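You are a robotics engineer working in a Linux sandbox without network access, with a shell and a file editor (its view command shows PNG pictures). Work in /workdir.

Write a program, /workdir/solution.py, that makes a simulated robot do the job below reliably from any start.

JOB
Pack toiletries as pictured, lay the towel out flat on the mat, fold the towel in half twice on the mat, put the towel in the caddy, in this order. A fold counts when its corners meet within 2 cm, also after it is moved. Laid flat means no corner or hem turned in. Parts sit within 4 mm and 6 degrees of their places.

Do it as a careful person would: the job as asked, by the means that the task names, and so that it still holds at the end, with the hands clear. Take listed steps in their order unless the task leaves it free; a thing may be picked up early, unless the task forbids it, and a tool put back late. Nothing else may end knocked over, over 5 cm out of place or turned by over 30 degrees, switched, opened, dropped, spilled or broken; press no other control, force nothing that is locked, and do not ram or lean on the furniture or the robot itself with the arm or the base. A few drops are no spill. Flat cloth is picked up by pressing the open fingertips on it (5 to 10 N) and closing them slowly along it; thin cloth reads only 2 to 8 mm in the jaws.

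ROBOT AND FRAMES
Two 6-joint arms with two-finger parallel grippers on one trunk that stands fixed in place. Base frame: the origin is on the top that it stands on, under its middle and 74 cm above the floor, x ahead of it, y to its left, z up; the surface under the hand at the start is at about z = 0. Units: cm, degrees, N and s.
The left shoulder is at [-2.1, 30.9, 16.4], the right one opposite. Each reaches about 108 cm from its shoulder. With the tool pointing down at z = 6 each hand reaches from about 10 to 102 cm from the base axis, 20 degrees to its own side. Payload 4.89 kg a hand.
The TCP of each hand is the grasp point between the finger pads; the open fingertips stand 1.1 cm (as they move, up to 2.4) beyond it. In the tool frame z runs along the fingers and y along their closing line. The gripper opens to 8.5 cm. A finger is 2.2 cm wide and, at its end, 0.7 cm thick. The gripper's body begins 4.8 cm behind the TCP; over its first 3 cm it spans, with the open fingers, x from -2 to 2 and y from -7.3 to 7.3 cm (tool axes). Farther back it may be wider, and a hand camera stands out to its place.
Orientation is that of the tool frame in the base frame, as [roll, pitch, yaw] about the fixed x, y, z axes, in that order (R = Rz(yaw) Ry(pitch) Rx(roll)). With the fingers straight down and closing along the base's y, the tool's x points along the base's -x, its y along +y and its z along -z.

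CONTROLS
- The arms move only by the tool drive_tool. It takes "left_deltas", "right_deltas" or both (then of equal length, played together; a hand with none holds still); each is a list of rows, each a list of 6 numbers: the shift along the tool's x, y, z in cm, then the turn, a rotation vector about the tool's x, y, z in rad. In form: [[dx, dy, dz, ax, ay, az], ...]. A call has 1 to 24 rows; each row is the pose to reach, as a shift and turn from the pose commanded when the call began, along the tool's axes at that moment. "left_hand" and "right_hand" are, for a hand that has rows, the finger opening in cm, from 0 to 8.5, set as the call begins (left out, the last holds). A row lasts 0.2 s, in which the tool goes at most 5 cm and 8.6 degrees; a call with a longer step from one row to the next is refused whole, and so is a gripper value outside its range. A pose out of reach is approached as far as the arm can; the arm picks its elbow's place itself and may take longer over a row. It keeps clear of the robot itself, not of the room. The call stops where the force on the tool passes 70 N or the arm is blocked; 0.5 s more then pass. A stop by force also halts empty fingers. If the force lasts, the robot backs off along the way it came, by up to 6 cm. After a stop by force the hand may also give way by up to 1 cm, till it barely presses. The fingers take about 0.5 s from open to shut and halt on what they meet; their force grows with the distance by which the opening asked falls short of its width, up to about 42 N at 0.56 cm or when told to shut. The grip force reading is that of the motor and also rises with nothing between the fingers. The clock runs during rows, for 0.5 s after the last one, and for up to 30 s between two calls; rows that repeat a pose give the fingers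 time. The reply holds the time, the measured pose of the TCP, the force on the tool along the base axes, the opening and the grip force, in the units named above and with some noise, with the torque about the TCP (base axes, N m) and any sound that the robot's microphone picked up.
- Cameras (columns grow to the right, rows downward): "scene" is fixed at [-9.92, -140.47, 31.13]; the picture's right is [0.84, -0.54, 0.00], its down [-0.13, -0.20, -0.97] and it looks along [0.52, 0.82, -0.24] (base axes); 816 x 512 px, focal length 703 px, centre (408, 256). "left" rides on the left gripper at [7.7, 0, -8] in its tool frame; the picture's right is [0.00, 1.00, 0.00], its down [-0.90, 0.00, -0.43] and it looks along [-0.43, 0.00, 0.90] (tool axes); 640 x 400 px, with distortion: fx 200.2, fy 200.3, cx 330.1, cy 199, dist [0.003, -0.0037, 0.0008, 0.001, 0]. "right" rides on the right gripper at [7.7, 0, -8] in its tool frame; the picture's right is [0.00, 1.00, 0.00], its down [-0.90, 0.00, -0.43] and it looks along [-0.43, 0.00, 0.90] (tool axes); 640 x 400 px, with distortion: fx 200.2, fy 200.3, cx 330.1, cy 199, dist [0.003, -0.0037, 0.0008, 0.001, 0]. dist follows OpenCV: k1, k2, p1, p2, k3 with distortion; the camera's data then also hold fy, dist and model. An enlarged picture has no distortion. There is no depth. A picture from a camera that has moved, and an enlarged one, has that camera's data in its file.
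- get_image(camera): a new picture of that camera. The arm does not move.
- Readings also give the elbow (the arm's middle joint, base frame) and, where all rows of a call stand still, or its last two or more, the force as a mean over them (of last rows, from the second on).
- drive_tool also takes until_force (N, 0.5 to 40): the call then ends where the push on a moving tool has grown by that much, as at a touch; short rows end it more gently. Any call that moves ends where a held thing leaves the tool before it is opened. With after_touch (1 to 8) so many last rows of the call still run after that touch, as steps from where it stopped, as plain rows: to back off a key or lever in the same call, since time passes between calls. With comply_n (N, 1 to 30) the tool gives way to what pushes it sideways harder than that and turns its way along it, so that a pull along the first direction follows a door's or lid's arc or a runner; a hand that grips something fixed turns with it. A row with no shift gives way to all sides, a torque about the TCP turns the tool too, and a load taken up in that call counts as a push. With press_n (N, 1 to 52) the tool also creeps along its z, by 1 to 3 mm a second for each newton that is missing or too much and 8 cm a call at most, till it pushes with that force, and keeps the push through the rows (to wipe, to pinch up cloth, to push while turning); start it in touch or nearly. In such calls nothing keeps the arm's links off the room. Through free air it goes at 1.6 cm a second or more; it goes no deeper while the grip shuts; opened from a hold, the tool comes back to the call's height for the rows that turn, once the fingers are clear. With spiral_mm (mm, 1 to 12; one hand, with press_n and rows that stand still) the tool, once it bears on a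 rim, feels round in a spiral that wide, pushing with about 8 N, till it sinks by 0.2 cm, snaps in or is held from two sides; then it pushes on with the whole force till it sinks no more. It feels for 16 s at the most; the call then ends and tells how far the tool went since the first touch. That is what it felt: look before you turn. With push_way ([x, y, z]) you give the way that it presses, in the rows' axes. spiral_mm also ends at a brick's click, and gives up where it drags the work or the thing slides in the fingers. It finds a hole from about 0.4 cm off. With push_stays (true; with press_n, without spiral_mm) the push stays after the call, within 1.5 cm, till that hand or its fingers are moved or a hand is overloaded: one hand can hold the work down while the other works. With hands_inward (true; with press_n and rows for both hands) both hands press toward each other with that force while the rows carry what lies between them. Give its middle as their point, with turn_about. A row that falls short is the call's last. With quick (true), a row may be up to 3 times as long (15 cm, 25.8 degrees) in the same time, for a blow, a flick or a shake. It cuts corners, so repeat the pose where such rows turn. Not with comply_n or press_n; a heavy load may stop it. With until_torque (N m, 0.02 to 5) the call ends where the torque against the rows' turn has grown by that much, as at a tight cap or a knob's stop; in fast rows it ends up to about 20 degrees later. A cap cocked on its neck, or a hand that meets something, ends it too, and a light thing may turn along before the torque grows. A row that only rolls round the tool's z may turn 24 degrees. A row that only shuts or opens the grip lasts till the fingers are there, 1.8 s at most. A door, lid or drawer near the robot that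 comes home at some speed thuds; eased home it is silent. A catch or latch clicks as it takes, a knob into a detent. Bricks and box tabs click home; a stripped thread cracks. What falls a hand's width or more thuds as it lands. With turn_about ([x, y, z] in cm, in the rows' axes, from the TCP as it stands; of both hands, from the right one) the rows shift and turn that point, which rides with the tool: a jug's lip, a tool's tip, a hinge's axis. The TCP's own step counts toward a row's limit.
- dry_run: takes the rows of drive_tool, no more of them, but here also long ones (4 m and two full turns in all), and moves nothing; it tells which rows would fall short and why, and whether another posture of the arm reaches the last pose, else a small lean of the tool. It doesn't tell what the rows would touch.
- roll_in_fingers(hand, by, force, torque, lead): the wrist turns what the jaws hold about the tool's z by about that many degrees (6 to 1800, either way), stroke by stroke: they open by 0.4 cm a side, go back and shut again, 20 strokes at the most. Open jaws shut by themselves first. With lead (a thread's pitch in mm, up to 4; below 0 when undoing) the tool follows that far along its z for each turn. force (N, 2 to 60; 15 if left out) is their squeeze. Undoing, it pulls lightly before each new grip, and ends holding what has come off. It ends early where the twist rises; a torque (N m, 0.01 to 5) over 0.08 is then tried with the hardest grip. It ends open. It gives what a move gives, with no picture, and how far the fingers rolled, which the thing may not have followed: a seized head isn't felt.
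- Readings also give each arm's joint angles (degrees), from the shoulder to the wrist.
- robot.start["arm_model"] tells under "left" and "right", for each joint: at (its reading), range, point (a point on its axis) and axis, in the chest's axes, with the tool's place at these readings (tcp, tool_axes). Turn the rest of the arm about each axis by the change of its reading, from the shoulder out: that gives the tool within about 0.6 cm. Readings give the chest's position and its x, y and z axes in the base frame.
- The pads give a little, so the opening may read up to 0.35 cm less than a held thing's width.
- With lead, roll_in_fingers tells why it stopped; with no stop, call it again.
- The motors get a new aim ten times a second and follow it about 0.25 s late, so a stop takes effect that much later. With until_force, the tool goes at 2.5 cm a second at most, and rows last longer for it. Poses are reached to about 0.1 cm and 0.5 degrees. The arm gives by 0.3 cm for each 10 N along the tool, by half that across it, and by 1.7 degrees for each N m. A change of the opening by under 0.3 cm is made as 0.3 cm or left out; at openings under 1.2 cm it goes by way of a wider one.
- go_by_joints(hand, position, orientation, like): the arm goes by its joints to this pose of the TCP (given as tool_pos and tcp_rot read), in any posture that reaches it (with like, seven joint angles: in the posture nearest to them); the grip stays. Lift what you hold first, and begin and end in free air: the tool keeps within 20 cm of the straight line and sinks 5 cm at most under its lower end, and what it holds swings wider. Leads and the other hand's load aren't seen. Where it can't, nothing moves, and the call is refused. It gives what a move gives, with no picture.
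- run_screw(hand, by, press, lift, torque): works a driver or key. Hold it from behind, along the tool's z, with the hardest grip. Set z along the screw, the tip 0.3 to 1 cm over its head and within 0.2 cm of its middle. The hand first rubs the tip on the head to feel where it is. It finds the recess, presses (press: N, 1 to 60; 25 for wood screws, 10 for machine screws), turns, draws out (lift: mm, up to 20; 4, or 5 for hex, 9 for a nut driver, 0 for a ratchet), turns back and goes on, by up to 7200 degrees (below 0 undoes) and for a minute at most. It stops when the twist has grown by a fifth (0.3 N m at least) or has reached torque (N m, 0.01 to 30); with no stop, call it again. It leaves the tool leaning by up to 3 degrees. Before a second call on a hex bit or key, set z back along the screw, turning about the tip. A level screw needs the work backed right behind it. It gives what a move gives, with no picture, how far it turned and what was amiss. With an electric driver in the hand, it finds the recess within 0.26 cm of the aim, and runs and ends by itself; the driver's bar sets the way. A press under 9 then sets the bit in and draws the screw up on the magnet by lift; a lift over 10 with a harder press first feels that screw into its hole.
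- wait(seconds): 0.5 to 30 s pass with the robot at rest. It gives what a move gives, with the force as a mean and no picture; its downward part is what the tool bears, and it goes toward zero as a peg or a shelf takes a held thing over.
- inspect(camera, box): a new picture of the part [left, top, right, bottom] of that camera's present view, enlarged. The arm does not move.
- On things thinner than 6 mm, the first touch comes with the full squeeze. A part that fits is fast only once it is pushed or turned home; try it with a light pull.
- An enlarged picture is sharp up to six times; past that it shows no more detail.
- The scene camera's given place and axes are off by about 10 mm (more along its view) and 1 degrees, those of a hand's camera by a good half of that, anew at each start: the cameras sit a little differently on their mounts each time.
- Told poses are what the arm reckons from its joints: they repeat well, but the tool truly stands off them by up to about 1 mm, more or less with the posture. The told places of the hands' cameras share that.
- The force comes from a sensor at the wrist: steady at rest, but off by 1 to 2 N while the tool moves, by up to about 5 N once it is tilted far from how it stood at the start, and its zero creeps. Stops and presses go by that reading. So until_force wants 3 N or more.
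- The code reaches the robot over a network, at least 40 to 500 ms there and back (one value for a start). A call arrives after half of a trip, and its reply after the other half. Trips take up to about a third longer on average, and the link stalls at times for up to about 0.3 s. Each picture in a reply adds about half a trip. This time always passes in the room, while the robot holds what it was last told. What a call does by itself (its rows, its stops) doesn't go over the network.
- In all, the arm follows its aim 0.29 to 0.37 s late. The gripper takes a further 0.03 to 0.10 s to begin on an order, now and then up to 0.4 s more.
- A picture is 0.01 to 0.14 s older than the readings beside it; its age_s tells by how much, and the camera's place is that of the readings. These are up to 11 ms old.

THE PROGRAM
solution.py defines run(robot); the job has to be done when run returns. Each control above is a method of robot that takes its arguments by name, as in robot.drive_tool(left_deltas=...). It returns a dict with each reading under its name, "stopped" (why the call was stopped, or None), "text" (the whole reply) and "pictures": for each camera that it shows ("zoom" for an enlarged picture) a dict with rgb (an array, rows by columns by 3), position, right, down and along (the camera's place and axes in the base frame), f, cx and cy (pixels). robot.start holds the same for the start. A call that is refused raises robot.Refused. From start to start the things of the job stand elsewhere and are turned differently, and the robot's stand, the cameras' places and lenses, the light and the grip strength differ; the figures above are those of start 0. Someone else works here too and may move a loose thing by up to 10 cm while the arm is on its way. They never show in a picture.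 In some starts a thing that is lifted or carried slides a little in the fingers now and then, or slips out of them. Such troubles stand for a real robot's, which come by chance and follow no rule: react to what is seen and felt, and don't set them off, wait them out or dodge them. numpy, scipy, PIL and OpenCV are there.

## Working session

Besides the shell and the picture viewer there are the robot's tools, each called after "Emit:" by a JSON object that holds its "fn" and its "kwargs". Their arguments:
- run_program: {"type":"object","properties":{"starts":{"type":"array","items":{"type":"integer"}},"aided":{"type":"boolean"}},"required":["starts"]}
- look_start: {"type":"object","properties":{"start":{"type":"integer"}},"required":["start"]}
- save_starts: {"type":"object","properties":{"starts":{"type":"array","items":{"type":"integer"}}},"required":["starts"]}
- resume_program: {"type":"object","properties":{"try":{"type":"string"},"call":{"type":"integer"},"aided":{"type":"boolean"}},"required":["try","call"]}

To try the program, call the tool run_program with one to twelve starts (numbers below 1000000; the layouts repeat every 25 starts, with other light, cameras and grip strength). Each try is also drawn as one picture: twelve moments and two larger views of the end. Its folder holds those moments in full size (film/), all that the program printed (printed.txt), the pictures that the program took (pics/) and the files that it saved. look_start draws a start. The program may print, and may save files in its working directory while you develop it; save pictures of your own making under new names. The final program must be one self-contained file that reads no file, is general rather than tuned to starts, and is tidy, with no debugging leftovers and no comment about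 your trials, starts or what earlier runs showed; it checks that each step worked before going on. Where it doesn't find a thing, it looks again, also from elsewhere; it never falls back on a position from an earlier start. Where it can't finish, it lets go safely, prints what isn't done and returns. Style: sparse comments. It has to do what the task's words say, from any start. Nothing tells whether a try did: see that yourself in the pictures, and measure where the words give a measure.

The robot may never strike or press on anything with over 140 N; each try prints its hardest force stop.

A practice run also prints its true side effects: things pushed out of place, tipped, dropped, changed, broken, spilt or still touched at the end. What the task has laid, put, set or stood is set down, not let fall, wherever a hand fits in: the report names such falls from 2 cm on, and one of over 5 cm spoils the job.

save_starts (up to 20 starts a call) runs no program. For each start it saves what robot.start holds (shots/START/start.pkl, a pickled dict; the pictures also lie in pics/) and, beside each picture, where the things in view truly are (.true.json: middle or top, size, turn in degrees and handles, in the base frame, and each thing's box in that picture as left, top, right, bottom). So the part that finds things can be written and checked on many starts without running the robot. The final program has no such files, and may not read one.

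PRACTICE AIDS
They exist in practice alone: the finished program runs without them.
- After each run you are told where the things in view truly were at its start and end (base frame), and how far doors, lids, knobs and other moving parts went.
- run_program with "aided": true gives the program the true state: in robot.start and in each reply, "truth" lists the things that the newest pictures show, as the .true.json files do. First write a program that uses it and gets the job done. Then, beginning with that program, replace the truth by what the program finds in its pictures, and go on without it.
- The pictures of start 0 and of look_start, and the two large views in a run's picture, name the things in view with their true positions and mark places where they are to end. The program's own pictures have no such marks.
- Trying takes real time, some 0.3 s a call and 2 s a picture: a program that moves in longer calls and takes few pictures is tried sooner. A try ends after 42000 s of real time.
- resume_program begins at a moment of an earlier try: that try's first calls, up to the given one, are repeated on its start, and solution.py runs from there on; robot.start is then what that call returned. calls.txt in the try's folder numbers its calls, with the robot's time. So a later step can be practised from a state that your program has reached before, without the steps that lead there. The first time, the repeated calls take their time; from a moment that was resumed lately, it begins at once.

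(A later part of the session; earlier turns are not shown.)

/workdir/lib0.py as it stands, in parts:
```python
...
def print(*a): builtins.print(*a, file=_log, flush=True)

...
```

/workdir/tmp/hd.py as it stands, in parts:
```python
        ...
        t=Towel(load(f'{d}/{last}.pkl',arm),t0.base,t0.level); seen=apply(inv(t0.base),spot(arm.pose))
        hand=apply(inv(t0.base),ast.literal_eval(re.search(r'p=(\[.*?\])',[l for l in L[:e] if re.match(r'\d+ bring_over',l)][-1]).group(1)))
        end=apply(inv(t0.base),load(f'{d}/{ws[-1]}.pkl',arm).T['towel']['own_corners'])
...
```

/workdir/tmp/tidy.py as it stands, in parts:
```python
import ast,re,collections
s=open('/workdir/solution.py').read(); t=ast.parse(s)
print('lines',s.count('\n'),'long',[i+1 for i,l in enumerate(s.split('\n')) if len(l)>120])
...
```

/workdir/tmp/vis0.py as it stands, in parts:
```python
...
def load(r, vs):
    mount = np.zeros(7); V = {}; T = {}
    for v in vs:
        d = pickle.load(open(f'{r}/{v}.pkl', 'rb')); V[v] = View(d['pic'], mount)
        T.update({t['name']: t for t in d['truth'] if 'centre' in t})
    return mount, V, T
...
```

```bash
cd /workdir && n=$(grep -n "STAGE flat" runs/144_start766/log.txt | tail -1 | cut -d: -f1); sed -n "$((n-3)),\$p" runs/144_start766/log.txt | sed 's/, /,/g; s/  */ /g; s/ F=[^ ]*//; s/ t=[^ ]*//' | cut -c1-170 | head -85
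```

```text
w135_overview_l
 # jog 0.00
 # sides [27.02 27.46] [44.35 43.33] None [2.97 1.15 0. 0.03]
 # STAGE flat
136 approach l p=[49.21,32.62,6.93] r=[-179.8,0.3,89.9] o=4.84 g=0.0 {'left_hand': 4.8} 
137 approach r p=[49.39,3.05,6.78] r=[-179.9,-0.2,-90.2] o=4.84 g=0.0 {'right_hand': 4.8} 
w138_look_closely_l
 # closely [13.46 21.13] [-0.04 -0.23]
w139_look_closely_r
 # closely [ 13.4 -21.79] [-0.33 0.18]
140 touch l p=[52.53,36.85,3.72] r=[179.9,-0.2,89.9] o=4.84 g=0.0 {'left_hand': 4.8,'right_hand': 4.8} 
140 touch r p=[52.32,-1.19,3.71] r=[180.0,-0.1,-90.2] o=4.84 g=0.0 {'left_hand': 4.8,'right_hand': 4.8} 
141 touch l p=[52.55,36.83,2.69] r=[-180.0,-0.2,89.9] o=4.84 g=0.6 {'until_force': 3.5} STOP row 5 (left hand): touch 
142 touch r p=[52.38,-1.15,2.66] r=[180.0,-0.1,-90.2] o=4.84 g=0.1 {'until_force': 3.5} STOP row 6 (right hand): touch 
143 pinch l p=[52.55,36.82,2.92] r=[179.7,-0.2,89.8] o=0.39 g=28.6 {'press_n': 7,'left_hand': 0.0,'right_hand': 0.0} 
143 pinch r p=[52.33,-1.16,2.86] r=[-179.7,0.0,-90.2] o=0.52 g=18.1 {'press_n': 7,'left_hand': 0.0,'right_hand': 0.0} 
 = towel [[30.3,40.9,0.5],[29.7,-3.3,0.4],[53.7,-3.6,0.3],[54.2,39.4,0.4]] 2.1 0.95
144 lift l p=[52.54,36.84,3.24] r=[179.7,-0.2,89.9] o=0.39 g=28.3 
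144 lift r p=[52.28,-1.14,3.14] r=[-179.7,0.0,-90.2] o=0.47 g=17.8 
 = towel [[30.3,40.9,0.5],[29.8,-3.3,0.4],[53.6,-3.6,0.3],[54.2,39.4,0.4]] 2.3 0.95
145 bring_over l p=[36.3,37.34,5.63] r=[-179.7,0.3,89.9] o=0.39 g=28.5 
145 bring_over r p=[36.91,-2.19,5.59] r=[179.7,0.0,-90.2] o=0.47 g=17.8 
 = towel [[30.3,40.9,0.5],[29.7,-3.3,0.4],[38.0,-4.5,1.9],[37.7,39.4,1.8]] 4.7 0.5
w146_aim_l
 # WIDTH l [ 6.33 -3.15] 13.57
w147_aim_r
 # WIDTH r [7.25 0.97] 13.34
148 bring_over l p=[36.3,37.45,5.43] r=[179.9,0.0,89.4] o=0.39 g=28.8 
148 bring_over r p=[37.1,-1.98,5.55] r=[179.7,0.0,-90.2] o=0.47 g=17.1 
 = towel [[30.3,40.9,0.5],[29.7,-3.3,0.4],[38.1,-4.3,1.9],[37.8,39.5,1.7]] 4.6 0.5
w149_aim_l
 # WIDTH l [ 6.11 -3.29] 13.56
w150_aim_r
 # WIDTH r [7.37 1.39] 13.31
151 bring_over l p=[36.15,37.41,5.5] r=[-179.7,-0.1,89.9] o=0.39 g=28.9 
151 bring_over r p=[37.12,-1.94,5.42] r=[-179.8,-0.1,-90.2] o=0.47 g=17.5 
152 let_go l p=[36.15,37.45,5.5] r=[-179.8,-0.2,90.0] o=4.84 g=0.1 {'left_hand': 4.8,'right_hand': 4.8} 
152 let_go r p=[37.16,-2.03,5.38] r=[-179.8,-0.1,-90.2] o=4.81 g=0.0 {'left_hand': 4.8,'right_hand': 4.8} 
 = towel [[30.3,40.8,0.5],[29.7,-3.3,0.4],[38.6,-4.1,1.6],[37.5,38.5,1.9]] 4.2 0.51
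153 lift l p=[36.12,37.44,9.53] r=[-179.9,-0.2,90.0] o=4.84 g=0.1 
153 lift r p=[37.18,-2.02,9.41] r=[-179.8,-0.1,-90.2] o=4.81 g=0.0 
154 rake l p=[41.41,33.0,8.25] r=[179.7,0.1,179.7] o=8.03 g=0.1 {'left_hand': 8.0,'right_hand': 8.0} 
154 rake r p=[41.04,3.22,8.22] r=[-179.9,0.2,179.6] o=8.01 g=0.0 {'left_hand': 8.0,'right_hand': 8.0} 
155 rake l p=[30.56,32.96,6.49] r=[-179.9,-0.1,179.7] o=8.03 g=0.0 {'left_hand': 8.0,'right_hand': 8.0} 
155 rake r p=[30.18,3.2,6.49] r=[179.9,-0.2,179.7] o=8.01 g=0.1 {'left_hand': 8.0,'right_hand': 8.0} 
 = towel [[30.2,40.7,0.5],[29.7,-3.3,0.5],[29.8,-4.3,1.3],[29.0,38.5,0.8]] 2.2 0.52
156 rake l p=[30.51,32.95,7.25] r=[-179.9,-0.1,179.7] o=8.03 g=0.0 
156 rake r p=[30.19,3.21,7.3] r=[179.9,-0.2,179.7] o=8.01 g=0.1 
157 park r p=[40.08,-44.99,28.01] r=[-180.0,-0.1,-179.8] o=8.01 g=0.1 
158 overview l p=[41.8,21.14,28.04] r=[-180.0,0.2,-179.7] o=8.53 g=0.3 {'left_hand': 8.5} 
w159_overview_l
 # jog 0.00
 # sides [12.48 13.61] [45.2 44.57] None [-2.15 0.75 0. 0.65]
 # STAGE once
160 approach l p=[37.18,36.21,7.75] r=[-179.8,-0.2,-179.8] o=6.03 g=0.1 {'left_hand': 6.0} 
w161_look_closely_l
 # closely [-6.23 22.66] [0.01 0.02]
162 touch l p=[36.34,36.26,3.94] r=[179.7,0.0,-179.8] o=6.03 g=0.0 {'left_hand': 6.0} 
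163 touch l p=[36.39,36.28,2.68] r=[180.0,0.0,-179.8] o=6.03 g=0.9 {'until_force': 3.5} STOP row 6 (left hand): touch 
164 pinch l p=[36.49,36.34,3.09] r=[179.9,0.4,-179.5] o=1.09 g=28.4 {'press_n': 7,'left_hand': 0.0} 
 = towel [[33.1,41.0,1.2],[29.5,-1.0,0.5],[29.6,-2.0,1.3],[31.4,40.6,2.2]] 3.1 0.48
165 lift l p=[36.37,36.29,3.48] r=[179.9,0.3,-179.5] o=0.88 g=28.8 
 = towel [[33.0,40.6,1.0],[29.5,-1.0,0.5],[29.6,-2.0,1.3],[31.5,40.7,1.7]] 3.2 0.48
166 bring_over l p=[36.33,7.66,7.5] r=[-179.9,-0.4,-179.5] o=0.83 g=28.1 
 = towel [[32.4,11.7,4.1],[29.5,-1.0,0.5],[29.6,-2.0,1.3],[31.7,11.9,5.0]] 7.2 0.27
w167_aim_l
 # WIDTH [ 6.63 10.11] [0.04 0.9 ] 6.43
168 bring_over l p=[36.12,6.91,7.49] r=[179.8,0.3,-179.9] o=0.83 g=28.3 
 = towel [[32.2,11.0,4.0],[29.5,-1.0,0.5],[29.6,-2.0,1.3],[31.5,11.2,5.0]] 7.1 0.28
w169_aim_l
 # WIDTH [6.59 9.27] [-0.09 0.37] 6.43
170 bring_over l p=[36.14,6.57,7.46] r=[-179.8,0.0,-179.4] o=0.83 g=28.7 
 = towel [[32.2,10.6,4.0],[29.5,-1.0,0.5],[29.6,-2.0,1.3],[31.5,10.8,5.0]] 7.1 0.28
171 let_go l p=[36.14,6.57,7.45] r=[-179.8,0.0,-179.4] o=4.84 g=0.0 {'left_hand': 4.8,'right_hand': 4.8} 
171 let_go r p=[40.09,-44.98,28.01] r=[-180.0,-0.1,-179.8] o=4.81 g=0.0 {'left_hand': 4.8,'right_hand': 4.8} 
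 = towel [[30.0,-0.9,2.3],[29.5,-1.0,0.5],[29.6,-2.0,1.1],[29.6,-1.9,1.7]] 3.2 0.28
172 lift l p=[36.17,6.55,11.46] r=[-179.8,-0.2,-179.4] o=4.84 g=0.0 
172 lift r p=[40.08,-44.97,32.07] r=[-180.0,-0.1,-179.8] o=4.81 g=0.1 
173 rake l p=[36.19,14.64,10.33] r=[-180.0,0.0,90.3] o=2.55 g=0.0 {'left_hand': 2.5} 
174 rake l p=[36.38,0.64,7.91] r=[179.9,0.0,90.4] o=2.55 g=0.1 {'left_hand': 2.5} 
175 rake l p=[36.36,0.62,10.25] r=[180.0,0.0,90.4] o=2.55 g=0.0 
176 park r p=[39.99,-45.01,27.92] r=[-180.0,-0.1,-179.8] o=4.81 g=0.2 
177 overview l p=[41.66,21.06,28.07] r=[179.9,-0.2,-179.8] o=8.53 g=0.1 {'left_hand': 8.5} 
w178_overview_l
 # jog 0.00
```

```bash
cd /workdir && cat > tmp/f1t.py <<'E'
import sys,glob,re,ast,numpy as np,pickle
np.set_printoptions(precision=1,suppress=True,sign=' ',floatmode='fixed',linewidth=200)
P=lambda l: np.array(ast.literal_eval(re.search(r'p=(\[.*?\])',l).group(1)))
rows=[]
for d in sorted(glob.glob('runs/1[0-9][0-9]_*')):
    r=int(d[5:8])
    if r<int(sys.argv[1]) or r>int(sys.argv[2]): continue
    try: L=open(d+'/log.txt').read().split('\n')
    except FileNotFoundError: continue
    e=[i for i,l in enumerate(L) if 'STAGE once' in l]
    if not e: continue
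    e=e[0]; f=[i for i in range(e) if 'STAGE flat' in L[i]]
    if not f: continue
    f=f[-1]
    def C(i):
        for l in L[i::-1]:
            if l.startswith('      = towel'): return np.array(ast.literal_eval(l[l.index('[['):l.index(']]')+2]))
    if C(f) is None: continue
    I=lambda pat:[i for i in range(f,e) if re.match(r'\d+ '+pat,L[i])]
    if not I('bring_over') or not I('rake'): continue
    src=open(d+'/solution.py').read(); h=re.search(r'holds = .*',src).group(0); h=re.findall(r'\d+\.\d+',h)
    flat=C(f); pin=C(I('bring_over')[0]); held=C(I('let_go')[0]); rel=C(I('rake')[0]); end=C(e)
    hem=flat[0]-flat[1]; a=np.arctan2(-hem[0],hem[1]); R=np.array([[np.cos(a),-np.sin(a)],[np.sin(a),np.cos(a)]])
    T=lambda v:v[:2]@R
    for s,n,k in (('l',0,3),('r',1,2)):
        g=P(L[I('pinch '+s)[-1]]); hh=P(L[I('bring_over '+s)[-1]]); o=float(re.search(r' o=(\S+)',L[I('bring_over '+s)[-1]]).group(1))
        W=[l for l in L[f:e] if 'WIDTH '+s in l]; w=[float(x) for x in re.findall(r'-?\d+\.\d*',W[-1])]
        rows.append(dict(d=d,s=s,h=h,end0=T(flat[k]-flat[n]),grip=T(g-flat[k]),pin=T(pin[k]-g),hand=T(hh-held[n]),held=T(held[k]-hh),rel=T(rel[k]-rel[n]),fin=T(end[k]-end[n]),o=o,w=np.array(w),n=len(W),drag=T(end[n]-held[n]),z=end[k][2],ang=np.degrees(a)))
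pickle.dump(rows,open('tmp/f1t.pkl','wb'))
for s in 'lr':
  for r in rows:
    if r['s']==s and int(r['d'][5:8])>=int(sys.argv[3]): print(r['d'][5:].replace('start',''),s,'sk%.1f'%r['end0'][1],'grip',r['grip'],'pin',r['pin'],'hand',r['hand'],'held',r['held'],'rel',r['rel'],'FIN',r['fin'],r['z'],r['o'],'w%.1f'%r['w'][2],r['n'])
print(len(rows),set((r['d'][5:8],tuple(r['h'])) for r in rows))
E
python3 tmp/f1t.py 105 199 141
```

```text
141_300 l sk-1.3 grip [-2.6 -2.4] pin [ 1.7  2.3] hand [ 6.2 -3.2] held [ 1.4  2.3] rel [ 8.1 -1.2] FIN [-0.3 -1.3] 1.7 0.41 w13.5 1
141_309 l sk1.1 grip [-2.8 -2.5] pin [ 1.8  2.5] hand [ 6.4 -2.8] held [ 1.0  2.1] rel [ 8.2 -1.1] FIN [-0.3 -0.8] 1.6 0.44 w13.4 2
141_311 l sk0.6 grip [-2.6 -2.4] pin [ 1.6  2.4] hand [ 6.4 -2.9] held [ 1.1  2.0] rel [ 8.1 -1.2] FIN [-0.0 -1.0] 1.7 0.41 w13.3 2
141_314 l sk-0.9 grip [-2.8 -2.4] pin [ 1.8  2.3] hand [ 6.0 -3.2] held [ 1.3  2.2] rel [ 8.3 -1.5] FIN [-0.4 -1.5] 1.7 0.4 w13.6 1
141_319 l sk-1.2 grip [-2.4 -2.7] pin [ 1.6  3.0] hand [ 6.5 -3.3] held [ 1.4  2.6] rel [ 7.8 -1.1] FIN [ 0.1 -0.7] 1.0 0.44 w13.4 2
141_322 l sk-1.3 grip [-2.7 -2.3] pin [ 1.7  2.3] hand [ 6.5 -3.1] held [ 1.1  2.2] rel [ 8.3 -1.4] FIN [-0.2 -1.1] 1.7 0.48 w13.3 1
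141_323 l sk-0.9 grip [-2.5 -2.3] pin [ 1.6  2.4] hand [ 6.6 -3.0] held [ 1.2  2.3] rel [ 8.7 -1.2] FIN [-0.1 -1.2] 1.6 0.4 w13.4 1
141_324 l sk-0.9 grip [-2.8 -2.4] pin [ 1.8  2.4] hand [ 6.2 -3.2] held [ 1.3  2.3] rel [ 8.0 -1.3] FIN [-0.3 -1.3] 1.8 0.44 w13.4 2
141_405 l sk-1.2 grip [-2.6 -2.5] pin [ 1.6  2.3] hand [ 6.3 -3.1] held [ 1.0  2.2] rel [ 7.2 -1.2] FIN [-0.3 -0.9] 1.1 0.39 w13.4 1
141_410 l sk-0.9 grip [-2.9 -2.2] pin [ 1.8  2.1] hand [ 5.9 -3.1] held [ 1.4  2.2] rel [ 8.2 -1.5] FIN [-0.4 -1.2] 1.8 0.44 w13.5 2
144_705 l sk-1.3 grip [-2.8 -2.3] pin [ 1.6  2.1] hand [ 6.2 -3.4] held [ 0.6  1.9] rel [ 6.3 -1.7] FIN [-1.4 -1.7] 1.4 0.4 w13.2 2
144_708 l sk-1.6 grip [-2.5 -2.6] pin [ 1.7  2.4] hand [ 6.3 -3.5] held [ 1.5  2.1] rel [ 8.0 -1.5] FIN [-0.5 -1.5] 0.9 0.48 w13.5 2
144_710 l sk-0.9 grip [-3.1 -2.3] pin [ 1.9  2.2] hand [ 5.9 -3.4] held [ 1.0  2.1] rel [ 7.8 -1.9] FIN [-1.1 -1.9] 1.6 0.41 w13.4 2
144_712 l sk-0.4 grip [-2.5 -2.4] pin [ 1.6  2.3] hand [ 5.8 -3.3] held [ 1.1  2.1] rel [ 7.5 -2.0] FIN [-0.8 -1.9] 1.5 0.44 w13.7 2
144_729 l sk-0.5 grip [-2.6 -2.4] pin [ 1.6  2.3] hand [ 5.6 -3.3] held [ 0.8  2.1] rel [ 6.7 -1.9] FIN [-1.2 -1.8] 1.3 0.44 w13.6 3
144_741 l sk-0.9 grip [-2.7 -2.5] pin [ 1.7  2.4] hand [ 6.1 -3.3] held [ 1.2  2.0] rel [ 8.5 -2.4] FIN [-0.3 -2.3] 1.7 0.4 w13.5 2
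144_766 l sk-1.0 grip [-2.6 -2.7] pin [ 1.6  2.6] hand [ 5.9 -3.4] held [ 1.6  2.1] rel [ 7.2 -2.2] FIN [-1.2 -2.2] 0.8 0.39 w13.6 2
141_300 r sk-1.2 grip [-2.9  2.4] pin [ 1.4 -2.4] hand [ 6.9  1.4] held [ 1.1 -2.2] rel [ 8.5 -0.5] FIN [-0.3 -0.5] 1.3 0.43 w13.6 1
141_309 r sk0.7 grip [-2.7  2.5] pin [ 1.7 -2.1] hand [ 7.1  2.1] held [ 1.3 -2.5] rel [ 7.5 -0.2] FIN [-0.2 -0.2] 1.2 0.44 w13.5 2
141_311 r sk0.9 grip [-2.7  2.6] pin [ 1.4 -2.3] hand [ 7.5  2.1] held [ 1.3 -3.0] rel [ 9.4 -0.1] FIN [-0.1 -0.3] 1.5 0.44 w13.4 2
141_314 r sk-1.3 grip [-2.7  2.5] pin [ 1.5 -2.5] hand [ 7.0  1.5] held [ 1.3 -2.3] rel [ 8.2 -0.6] FIN [-0.2 -0.6] 1.0 0.45 w13.5 1
141_319 r sk-1.3 grip [-2.8  2.5] pin [ 1.5 -2.5] hand [ 7.2  1.4] held [ 1.0 -2.1] rel [ 8.3  0.0] FIN [-0.4 -0.3] 1.3 0.44 w13.4 2
141_322 r sk-1.1 grip [-3.0  2.4] pin [ 1.5 -2.5] hand [ 6.9  1.5] held [ 1.2 -2.3] rel [ 7.9 -0.4] FIN [-0.5 -0.6] 1.3 0.45 w13.4 1
141_323 r sk-0.5 grip [-2.8  2.6] pin [ 0.8 -2.3] hand [ 7.2  1.8] held [ 0.8 -1.8] rel [ 9.3 -0.2] FIN [-0.1 -0.6] 1.2 0.4 w13.4 1
141_324 r sk-0.9 grip [-2.7  2.4] pin [ 1.4 -2.4] hand [ 7.3  1.6] held [ 0.6 -2.3] rel [ 7.4 -0.6] FIN [-0.2 -0.9] 1.0 0.41 w13.3 2
141_405 r sk-1.0 grip [-2.9  2.4] pin [ 1.5 -2.4] hand [ 6.9  1.6] held [ 0.9 -2.2] rel [ 8.0 -0.1] FIN [-1.0 -0.3] 1.2 0.44 w13.3 1
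141_410 r sk-1.5 grip [-2.8  2.5] pin [ 1.3 -2.4] hand [ 7.1  1.5] held [ 1.0 -2.2] rel [ 8.5 -0.4] FIN [-0.4 -0.4] 1.3 0.48 w13.5 2
144_705 r sk-1.1 grip [-2.8  2.6] pin [ 1.5 -2.6] hand [ 7.0  1.3] held [ 0.9 -2.3] rel [ 8.5 -0.7] FIN [ 0.0 -1.2] 1.2 0.4 w13.4 2
144_708 r sk-1.4 grip [-2.7  2.6] pin [ 1.6 -2.6] hand [ 7.1  1.3] held [ 0.7 -2.3] rel [ 6.7 -0.4] FIN [ 0.0 -0.8] 1.1 0.53 w13.3 2
144_710 r sk-1.5 grip [-2.8  2.4] pin [ 1.1 -2.4] hand [ 7.3  1.2] held [ 0.9 -2.2] rel [ 8.9 -0.9] FIN [ 0.1 -1.1] 1.2 0.44 w13.3 2
144_712 r sk0.1 grip [-2.9  2.5] pin [ 1.0 -2.4] hand [ 7.5  1.5] held [ 0.9 -2.3] rel [ 9.2 -0.5] FIN [ 0.1 -1.1] 1.3 0.48 w13.2 2
144_729 r sk0.3 grip [-2.8  2.5] pin [ 0.3 -2.4] hand [ 7.3  1.5] held [ 0.2 -2.3] rel [ 9.1 -0.6] FIN [ 0.1 -1.4] 1.3 0.48 w13.4 3
144_741 r sk0.1 grip [-2.6  2.6] pin [ 0.2 -2.3] hand [ 7.3  1.6] held [ 0.4 -2.5] rel [ 8.1 -0.8] FIN [ 0.3 -0.8] 1.5 0.4 w13.4 2
144_766 r sk0.2 grip [-2.8  2.3] pin [ 1.3 -2.4] hand [ 7.4  1.5] held [ 1.0 -2.3] rel [ 8.9 -0.7] FIN [ 0.1 -1.0] 1.3 0.47 w13.3 2
152 {('144', ('6.1', '3.1', '7.05', '1.52')), ('105', ('6.25', '2.62', '7.05', '1.9')), ('106', ('6.1', '2.68', '7.05', '1.86')), ('107', ('6.1', '2.83', '7.05', '1.76')), ('121', ('6.1', '2.83', '7.05', '1.76')), ('141', ('6.1', '2.83', '7.05', '1.76')), ('119', ('6.1', '2.83', '7.05', '1.76')), ('113', ('6.1', '2.83', '7.05', '1.76'))}
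```

```bash
cd /workdir && cat > tmp/f1r.py <<'E'
import pickle,numpy as np,collections
np.set_printoptions(precision=2,suppress=True,sign=' ',floatmode='fixed',linewidth=200)
R=pickle.load(open('tmp/f1t.pkl','rb'))
MAT={**{k:-33 for k in (0,1,6,9,10,13,14,15,17,20,21)},**{k:-3 for k in (2,8,24)},4:7,22:7,**{k:17 for k in (3,5,7,11,12,16,18,23)},19:22}
for s in 'lr':
    g=collections.defaultdict(list)
    for r in R:
        if r['s']==s:
            r['m']=MAT[int(r['d'].split('start')[1].split('_')[0])%25]; g[r['d'][5:8]].append(r); g['m%d'%r['m']]+=[r]*(r['h'][1]=='2.83')
    for k in sorted(g):
        if not g[k]: continue
        F=np.array([r['fin'] for r in g[k]]); print(s,k,len(F),F.mean(0),F.std(0),'max %.1f'%np.linalg.norm(F,axis=1).max(),'hand',np.mean([r['hand'] for r in g[k]],0),'w %.2f'%np.mean([r['w'][2] for r in g[k]]))
    rs=[r for r in R if r['s']==s]
    for j in (0,1):
        y=np.array([r['fin'][j] for r in rs])
        feats=dict(hx=[r['hand'][0] for r in rs],hy=[r['hand'][1] for r in rs],gx=[r['grip'][0] for r in rs],gy=[r['grip'][1] for r in rs],sk=[r['end0'][1] for r in rs],w=[r['w'][2] for r in rs],o=[r['o'] for r in rs],len=[r['end0'][0] for r in rs],n=[r['n'] for r in rs],heldx=[r['held'][0] for r in rs],heldy=[r['held'][1] for r in rs])
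        for use in (list(feats)[:-2],list(feats)):
            X=np.array([feats[k] for k in use]).T; X=X-X.mean(0); b=np.linalg.lstsq(X,y-y.mean(),rcond=None)[0]; res=y-y.mean()-X@b
            se=np.sqrt(np.diag(np.linalg.inv(X.T@X)))*res.std()
            print(' ','xy'[j],'sd %.2f -> %.2f'%(y.std(),res.std()),' '.join('%s %.2f(%.2f)'%t for t in zip(use,b,se)))
E
python3 tmp/f1r.py
```

```text
l 105 8 [-0.17 -1.04] [ 0.19  0.25] max 1.6 hand [ 6.31 -2.89] w 13.50
l 106 12 [-0.32 -1.05] [ 0.21  0.23] max 1.4 hand [ 6.12 -2.92] w 13.48
l 107 12 [-0.37 -1.18] [ 0.27  0.21] max 1.7 hand [ 6.12 -3.09] w 13.49
l 113 12 [ 0.05 -1.39] [ 1.45  0.31] max 5.2 hand [ 6.20 -3.10] w 13.44
l 119 4 [-0.19 -1.28] [ 0.10  0.19] max 1.5 hand [ 6.43 -3.16] w 13.36
l 121 11 [-0.42 -1.26] [ 0.33  0.31] max 2.1 hand [ 6.17 -3.11] w 13.48
l 141 10 [-0.22 -1.10] [ 0.15  0.24] max 1.6 hand [ 6.28 -3.10] w 13.43
l 144 7 [-0.91 -1.91] [ 0.38  0.26] max 2.5 hand [ 5.97 -3.37] w 13.49
l m-3 6 [-0.14 -1.32] [ 0.13  0.34] max 1.9 hand [ 6.48 -3.13] w 13.39
l m-33 20 [-0.45 -1.24] [ 0.22  0.21] max 1.7 hand [ 6.06 -3.11] w 13.50
l m17 15 [ 0.05 -1.28] [ 1.29  0.33] max 5.2 hand [ 6.23 -3.04] w 13.44
l m22 3 [-0.43 -1.13] [ 0.62  0.42] max 2.1 hand [ 6.40 -3.29] w 13.41
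l m7 5 [-0.21 -1.10] [ 0.08  0.11] max 1.2 hand [ 6.30 -3.12] w 13.41
  x sd 0.67 -> 0.58 hx 1.16(0.61) hy 0.64(0.52) gx -0.26(0.67) gy -0.44(0.80) sk -0.10(0.16) w -0.50(1.25) o 3.26(2.60) len 0.52(0.32) n 0.14(0.17)
  x sd 0.67 -> 0.58 hx 1.16(0.66) hy 0.67(0.53) gx -0.29(0.67) gy -0.38(0.88) sk -0.11(0.17) w -0.42(1.36) o 3.49(2.68) len 0.57(0.35) n 0.14(0.17) heldx -0.13(0.43) heldy 0.28(0.60)
  y sd 0.35 -> 0.30 hx 0.23(0.31) hy 0.97(0.27) gx -0.17(0.34) gy -0.19(0.41) sk -0.06(0.08) w 0.33(0.64) o 0.68(1.33) len -0.12(0.17) n 0.01(0.09)
  y sd 0.35 -> 0.25 hx -0.09(0.29) hy 1.18(0.23) gx -0.18(0.29) gy 0.54(0.38) sk -0.02(0.07) w -0.13(0.59) o 0.84(1.16) len -0.07(0.15) n -0.01(0.07) heldx 0.03(0.19) heldy 1.35(0.26)
r 105 8 [-0.04 -0.36] [ 0.20  0.21] max 0.8 hand [ 7.32  1.82] w 13.44
r 106 12 [-0.18 -0.44] [ 0.18  0.25] max 0.9 hand [ 7.09  1.77] w 13.49
r 107 12 [-0.18 -0.53] [ 0.28  0.20] max 0.9 hand [ 7.15  1.68] w 13.46
r 113 12 [-0.17 -0.59] [ 0.26  0.13] max 0.9 hand [ 7.03  1.64] w 13.51
r 119 4 [-0.25 -0.48] [ 0.30  0.15] max 0.8 hand [ 7.07  1.55] w 13.45
r 121 11 [-0.06 -0.55] [ 0.21  0.19] max 0.9 hand [ 7.29  1.65] w 13.37
r 141 10 [-0.34 -0.47] [ 0.25  0.20] max 1.0 hand [ 7.11  1.65] w 13.43
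r 144 7 [ 0.11 -1.06] [ 0.10  0.20] max 1.4 hand [ 7.27  1.41] w 13.34
r m-3 6 [-0.18 -0.57] [ 0.21  0.20] max 0.9 hand [ 7.14  1.69] w 13.42
r m-33 20 [-0.16 -0.56] [ 0.23  0.17] max 0.9 hand [ 7.10  1.59] w 13.49
r m17 15 [-0.21 -0.51] [ 0.34  0.20] max 1.0 hand [ 7.17  1.78] w 13.42
r m22 3 [-0.47 -0.37] [ 0.17  0.09] max 0.8 hand [ 7.19  1.42] w 13.38
r m7 5 [-0.09 -0.54] [ 0.21  0.14] max 0.8 hand [ 7.14  1.56] w 13.43
  x sd 0.26 -> 0.17 hx 0.80(0.15) hy -0.47(0.18) gx 0.19(0.22) gy 0.28(0.23) sk 0.16(0.05) w 0.86(0.34) o -0.28(0.58) len 0.12(0.08) n 0.14(0.05)
  x sd 0.26 -> 0.16 hx 0.79(0.15) hy -0.46(0.18) gx -0.02(0.24) gy 0.21(0.23) sk 0.14(0.05) w 0.92(0.33) o -0.18(0.58) len 0.04(0.08) n 0.12(0.05) heldx -0.18(0.09) heldy 0.03(0.11)
  y sd 0.26 -> 0.18 hx 0.01(0.16) hy 1.14(0.19) gx -0.22(0.23) gy -0.72(0.24) sk -0.19(0.05) w 0.64(0.35) o 1.26(0.60) len -0.06(0.08) n -0.06(0.05)
  y sd 0.26 -> 0.17 hx 0.01(0.16) hy 1.16(0.19) gx -0.23(0.26) gy -0.75(0.25) sk -0.19(0.06) w 0.63(0.35) o 1.15(0.62) len -0.06(0.09) n -0.05(0.05) heldx 0.00(0.09) heldy -0.07(0.11)
```

```bash
cd /workdir && cat tmp/off.py; ls runs/144_start766/*.pkl | tail -8; for r in 106 107 113 119 121; do ls runs/${r}_*/w*stow*.pkl 2>/dev/null | wc -l; done; df -h /workdir | tail -1; cat src/b_vision.py | sed -n 1,130p
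```

```text
import pickle,glob,time,sys,os
sys.path.insert(0,'/workdir')
for f in sorted(glob.glob('/workdir/src/[a-e]_*.py')): exec(compile(open(f).read(),f,'exec'))
from mont import mont
np.set_printoptions(precision=2,suppress=True,linewidth=200)
NAMES={CADDY:'caddy',DISH:'soap dish',SOAP:'pink soap',LID:'soap dish lid',BOTTLE:'travel shampoo',CAP:'shampoo cap'}
class Fake: start={}
def load(path,arm):
    d=pickle.load(open(path,'rb')); arm.rig.readings=d['st']
    if 'mount' in d: arm.mount=d['mount']
    key=os.path.dirname(path)
    if getattr(arm,'key',None)!=key:
        arm.key=key; f0=sorted(glob.glob(key+'/w*'+path[-6:]))[0]
        arm.cast=colour_cast(np.log(cv2.GaussianBlur(pickle.load(open(f0,'rb'))['pic']['rgb'].astype(np.float32),(0,0),.8)+6))
    v=View(arm,d['pic']); v.T={t['name']:t for t in (d['truth'] or []) if 'centre' in t}; v.d=d; return v
def tpose(T,th):
    t=T[NAMES[th]]; return frame(*t['centre'][:2],t['foot_top_z'][0],t['yaw']+(90 if th is CADDY else 0))
def err(a,b): return np.r_[spot(a)-spot(b),wrap(heading(a)-heading(b),180)]
def draw(v,*masks):
    im=v.rgb[...,::-1].astype(np.uint8).copy()
    for m,c in zip(masks,[(0,0,255),(255,255,255),(0,255,255),(255,0,255)]*5):
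        cv2.drawContours(im,cv2.findContours(m.astype(np.uint8),cv2.RETR_LIST,cv2.CHAIN_APPROX_NONE)[0],-1,c,1)
    return im
def note(*a): pass
runs/144_start766/w169_aim_l.pkl
runs/144_start766/w178_overview_l.pkl
runs/144_start766/w181_stow_r.pkl
runs/144_start766/w191_lead_in_r.pkl
runs/144_start766/w199_stow_r.pkl
runs/144_start766/w206_stow_r.pkl
runs/144_start766/w208_look_down_on_r.pkl
runs/144_start766/w210_look_down_on_r.pkl
38
41
0
14
0
/dev/vda        252G   19G   63G  23% /
# ---------------------------------------------------------------- things and how they are seen

@dataclass(frozen=True)
class Colour:
    """A sector of the plane of log(R/G) and log(B/G), and the channel mix that shows its edges."""
    hue: float
    spread: float
    least: float
    mix: tuple


BLUE = Colour(146, 17, 0.28, (-1, 0, 1))
GREEN = Colour(-146, 22, 0.17, (-0.6, 1, -0.4))
PINK = Colour(24, 22, 0.1, (0.55, -1, 0.45))
PURPLE = Colour(76, 30, 0.25, (0.5, -1, 0.5))
YELLOW = Colour(-82, 14, 0.5, (0.3, 0.7, -1))
TEAL = Colour(174, 11, 0.45, (-1, 1, 0))
WOOD = Colour(-58, 16, 0.19, (1, 0, -1))
GREY = Colour(115, 40, 0.0, (-1, 0, 1))
OVEREXPOSED = np.log(252)


@dataclass(eq=False)
class Thing:
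    """A rigid thing as convex pieces; its origin is under its middle, x along its length."""
    name: str
    colour: Colour
    shape: list

    @property
    def size(self):
        return np.vstack(self.shape).max(0) * (2, 2, 1)


@dataclass(eq=False)
class Part(Thing):
    """The fingertips take it grip_height above its foot; its seat is given in the caddy's frame."""
    grip_width: float
    grip_height: float
    seat: tuple
    clicks: bool = False


CADDY = Thing("caddy", BLUE, [np.vstack([block(35, 19, 3.1, 3.1, 1.2), block(34.7, 18.7, 0.3, 0.3, 1.2)])])
MAT = Thing("mat", GREY, [block(40, 55, 0.2, 0.2, 1.5)])
DISH = Part("soap dish", GREEN, [block(8.6, 5.8, 0.75, 1.05), block(7.8, 5, 0.3, 1.65, 0.5)],
            5.2, 1.25, (12.72, 3.85, 0.4))
SOAP = Part("soap", PINK, [block(6.95, 4.15, 0.1, 2.4, 0.74, 0.74)], 4.2, 1.4, (12.72, 3.85, 0.8))
LID = Part("dish lid", GREEN, [block(8.62, 5.82, 0.1, 1.95)], 5.9, 0.85, (12.72, 3.85, 1.55), clicks=True)
BOTTLE = Part("shampoo", PURPLE, [block(4.34, 2.73, 0, 8.1, 0.57, 0.57), block(1.6, 1.6, 8, 9.1, 0.8)],
              2.8, 6.2, (12.7, -5.74, 0.4))
CAP = Part("shampoo cap", YELLOW, [block(2.54, 2.54, 0, 1.58, 1.27)], 2.6, 0.4, (12.7, -5.74, 8.8), clicks=True)
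PARTS = (DISH, SOAP, LID, BOTTLE, CAP)
LEAFLET_X = 55.0

# How far a fit may stray from its guess: shifts and turns along the thing's own axes.
ON_LEVEL = (5, 5, 0, 0, 0, 30)
UPRIGHT = (5, 5, 1, 0, 0, 30)
ANYHOW = (2, 2, 2, 15, 15, 30)
SLID_DOWN = (0.02, 0.05, 1, 0, 0, 0)


def opened(mask, size):
    """The mask without its parts that are thinner than this."""
    return cv2.morphologyEx(mask, cv2.MORPH_OPEN, np.ones((size, size)))


def colour_cast(log):
    """The tint that a camera gives to the white things in its picture."""
    tint = log - log[..., 1:2]
    pale = (norm(tint, axis=2) < 0.25) & (log.max(2) < OVEREXPOSED)
    return np.median(tint[pale & (log[..., 1] > np.percentile(log[pale, 1], 97) - 0.3)], axis=0)


class View:
    """One picture of a hand's camera."""

    def __init__(self, arm, picture):
        self.arm, self.rgb = arm, picture["rgb"].astype(np.float32)
        self.focal, self.centre = picture["f"], np.array([picture["cx"], picture["cy"]]) - 0.5
        self.told = frame(*picture["position"])
        self.told[:3, :3] = np.transpose([picture["right"], picture["down"], picture["along"]])
        self.log = np.log(cv2.GaussianBlur(self.rgb, (0, 0), 0.8) + 6)
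        if arm.cast is None:
            arm.cast = colour_cast(self.log)
        self.log -= np.where(self.log > OVEREXPOSED, np.minimum(arm.cast, 0), arm.cast)
        red, blue = self.log[..., 0] - self.log[..., 1], self.log[..., 2] - self.log[..., 1]
        self.hue, self.saturation = np.degrees(np.arctan2(blue, red)), np.hypot(red, blue)
        self.neutral = (self.saturation < 0.3) & (red - blue < 0.19)
        self.hand = self.silhouette(hand_shape(arm.opening), arm.pose)
        self.masks = {}

    @property
    def camera(self):
        return self.told @ self.arm.mount

    def project(self, points):
        points = apply(inv(self.camera), points)
        return self.centre + self.focal * points[..., :2] / np.maximum(points[..., 2:], 0.5)

    def ground(self, pixels, z):
        """Where the rays through these pixels meet the level z."""
        camera = self.camera
        rays = (np.asarray(pixels) - self.centre) / self.focal @ camera[:3, :2].T + camera[:3, 2]
        return spot(camera) + rays * (z - camera[2, 3]) / np.minimum(rays[..., 2:], -0.05)

    def sample(self, image, points):
        pixels = self.project(points)
        return map_coordinates(image, [pixels[..., 1], pixels[..., 0]], order=1, mode="nearest")

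    def silhouette(self, shape, pose):
        mask = np.zeros(self.hue.shape, np.uint8)
        for piece in shape:
            pixels = self.project(apply(pose, piece)).round().astype(np.int32)
            cv2.fillPoly(mask, [cv2.convexHull(pixels)], 1)
        return mask

    def mask(self, colour):
        if colour not in self.masks:
            mask = (abs(wrap(self.hue - colour.hue)) < colour.spread) & (self.saturation > colour.least)
            if colour is GREY:
                table = np.median(np.append(self.log[self.mask(WOOD) > 0, 0], 5))
                mask = self.neutral & (self.log[..., 0] < table - 0.35)
            mask &= (self.log.max(2) > 3.7) & (self.hand == 0)
            self.masks[colour] = opened(mask.astype(np.uint8), 3)
        return self.masks[colour]

    def covering(self, thing):
        """Where other things may be in front of this one."""
        if thing is MAT:
```

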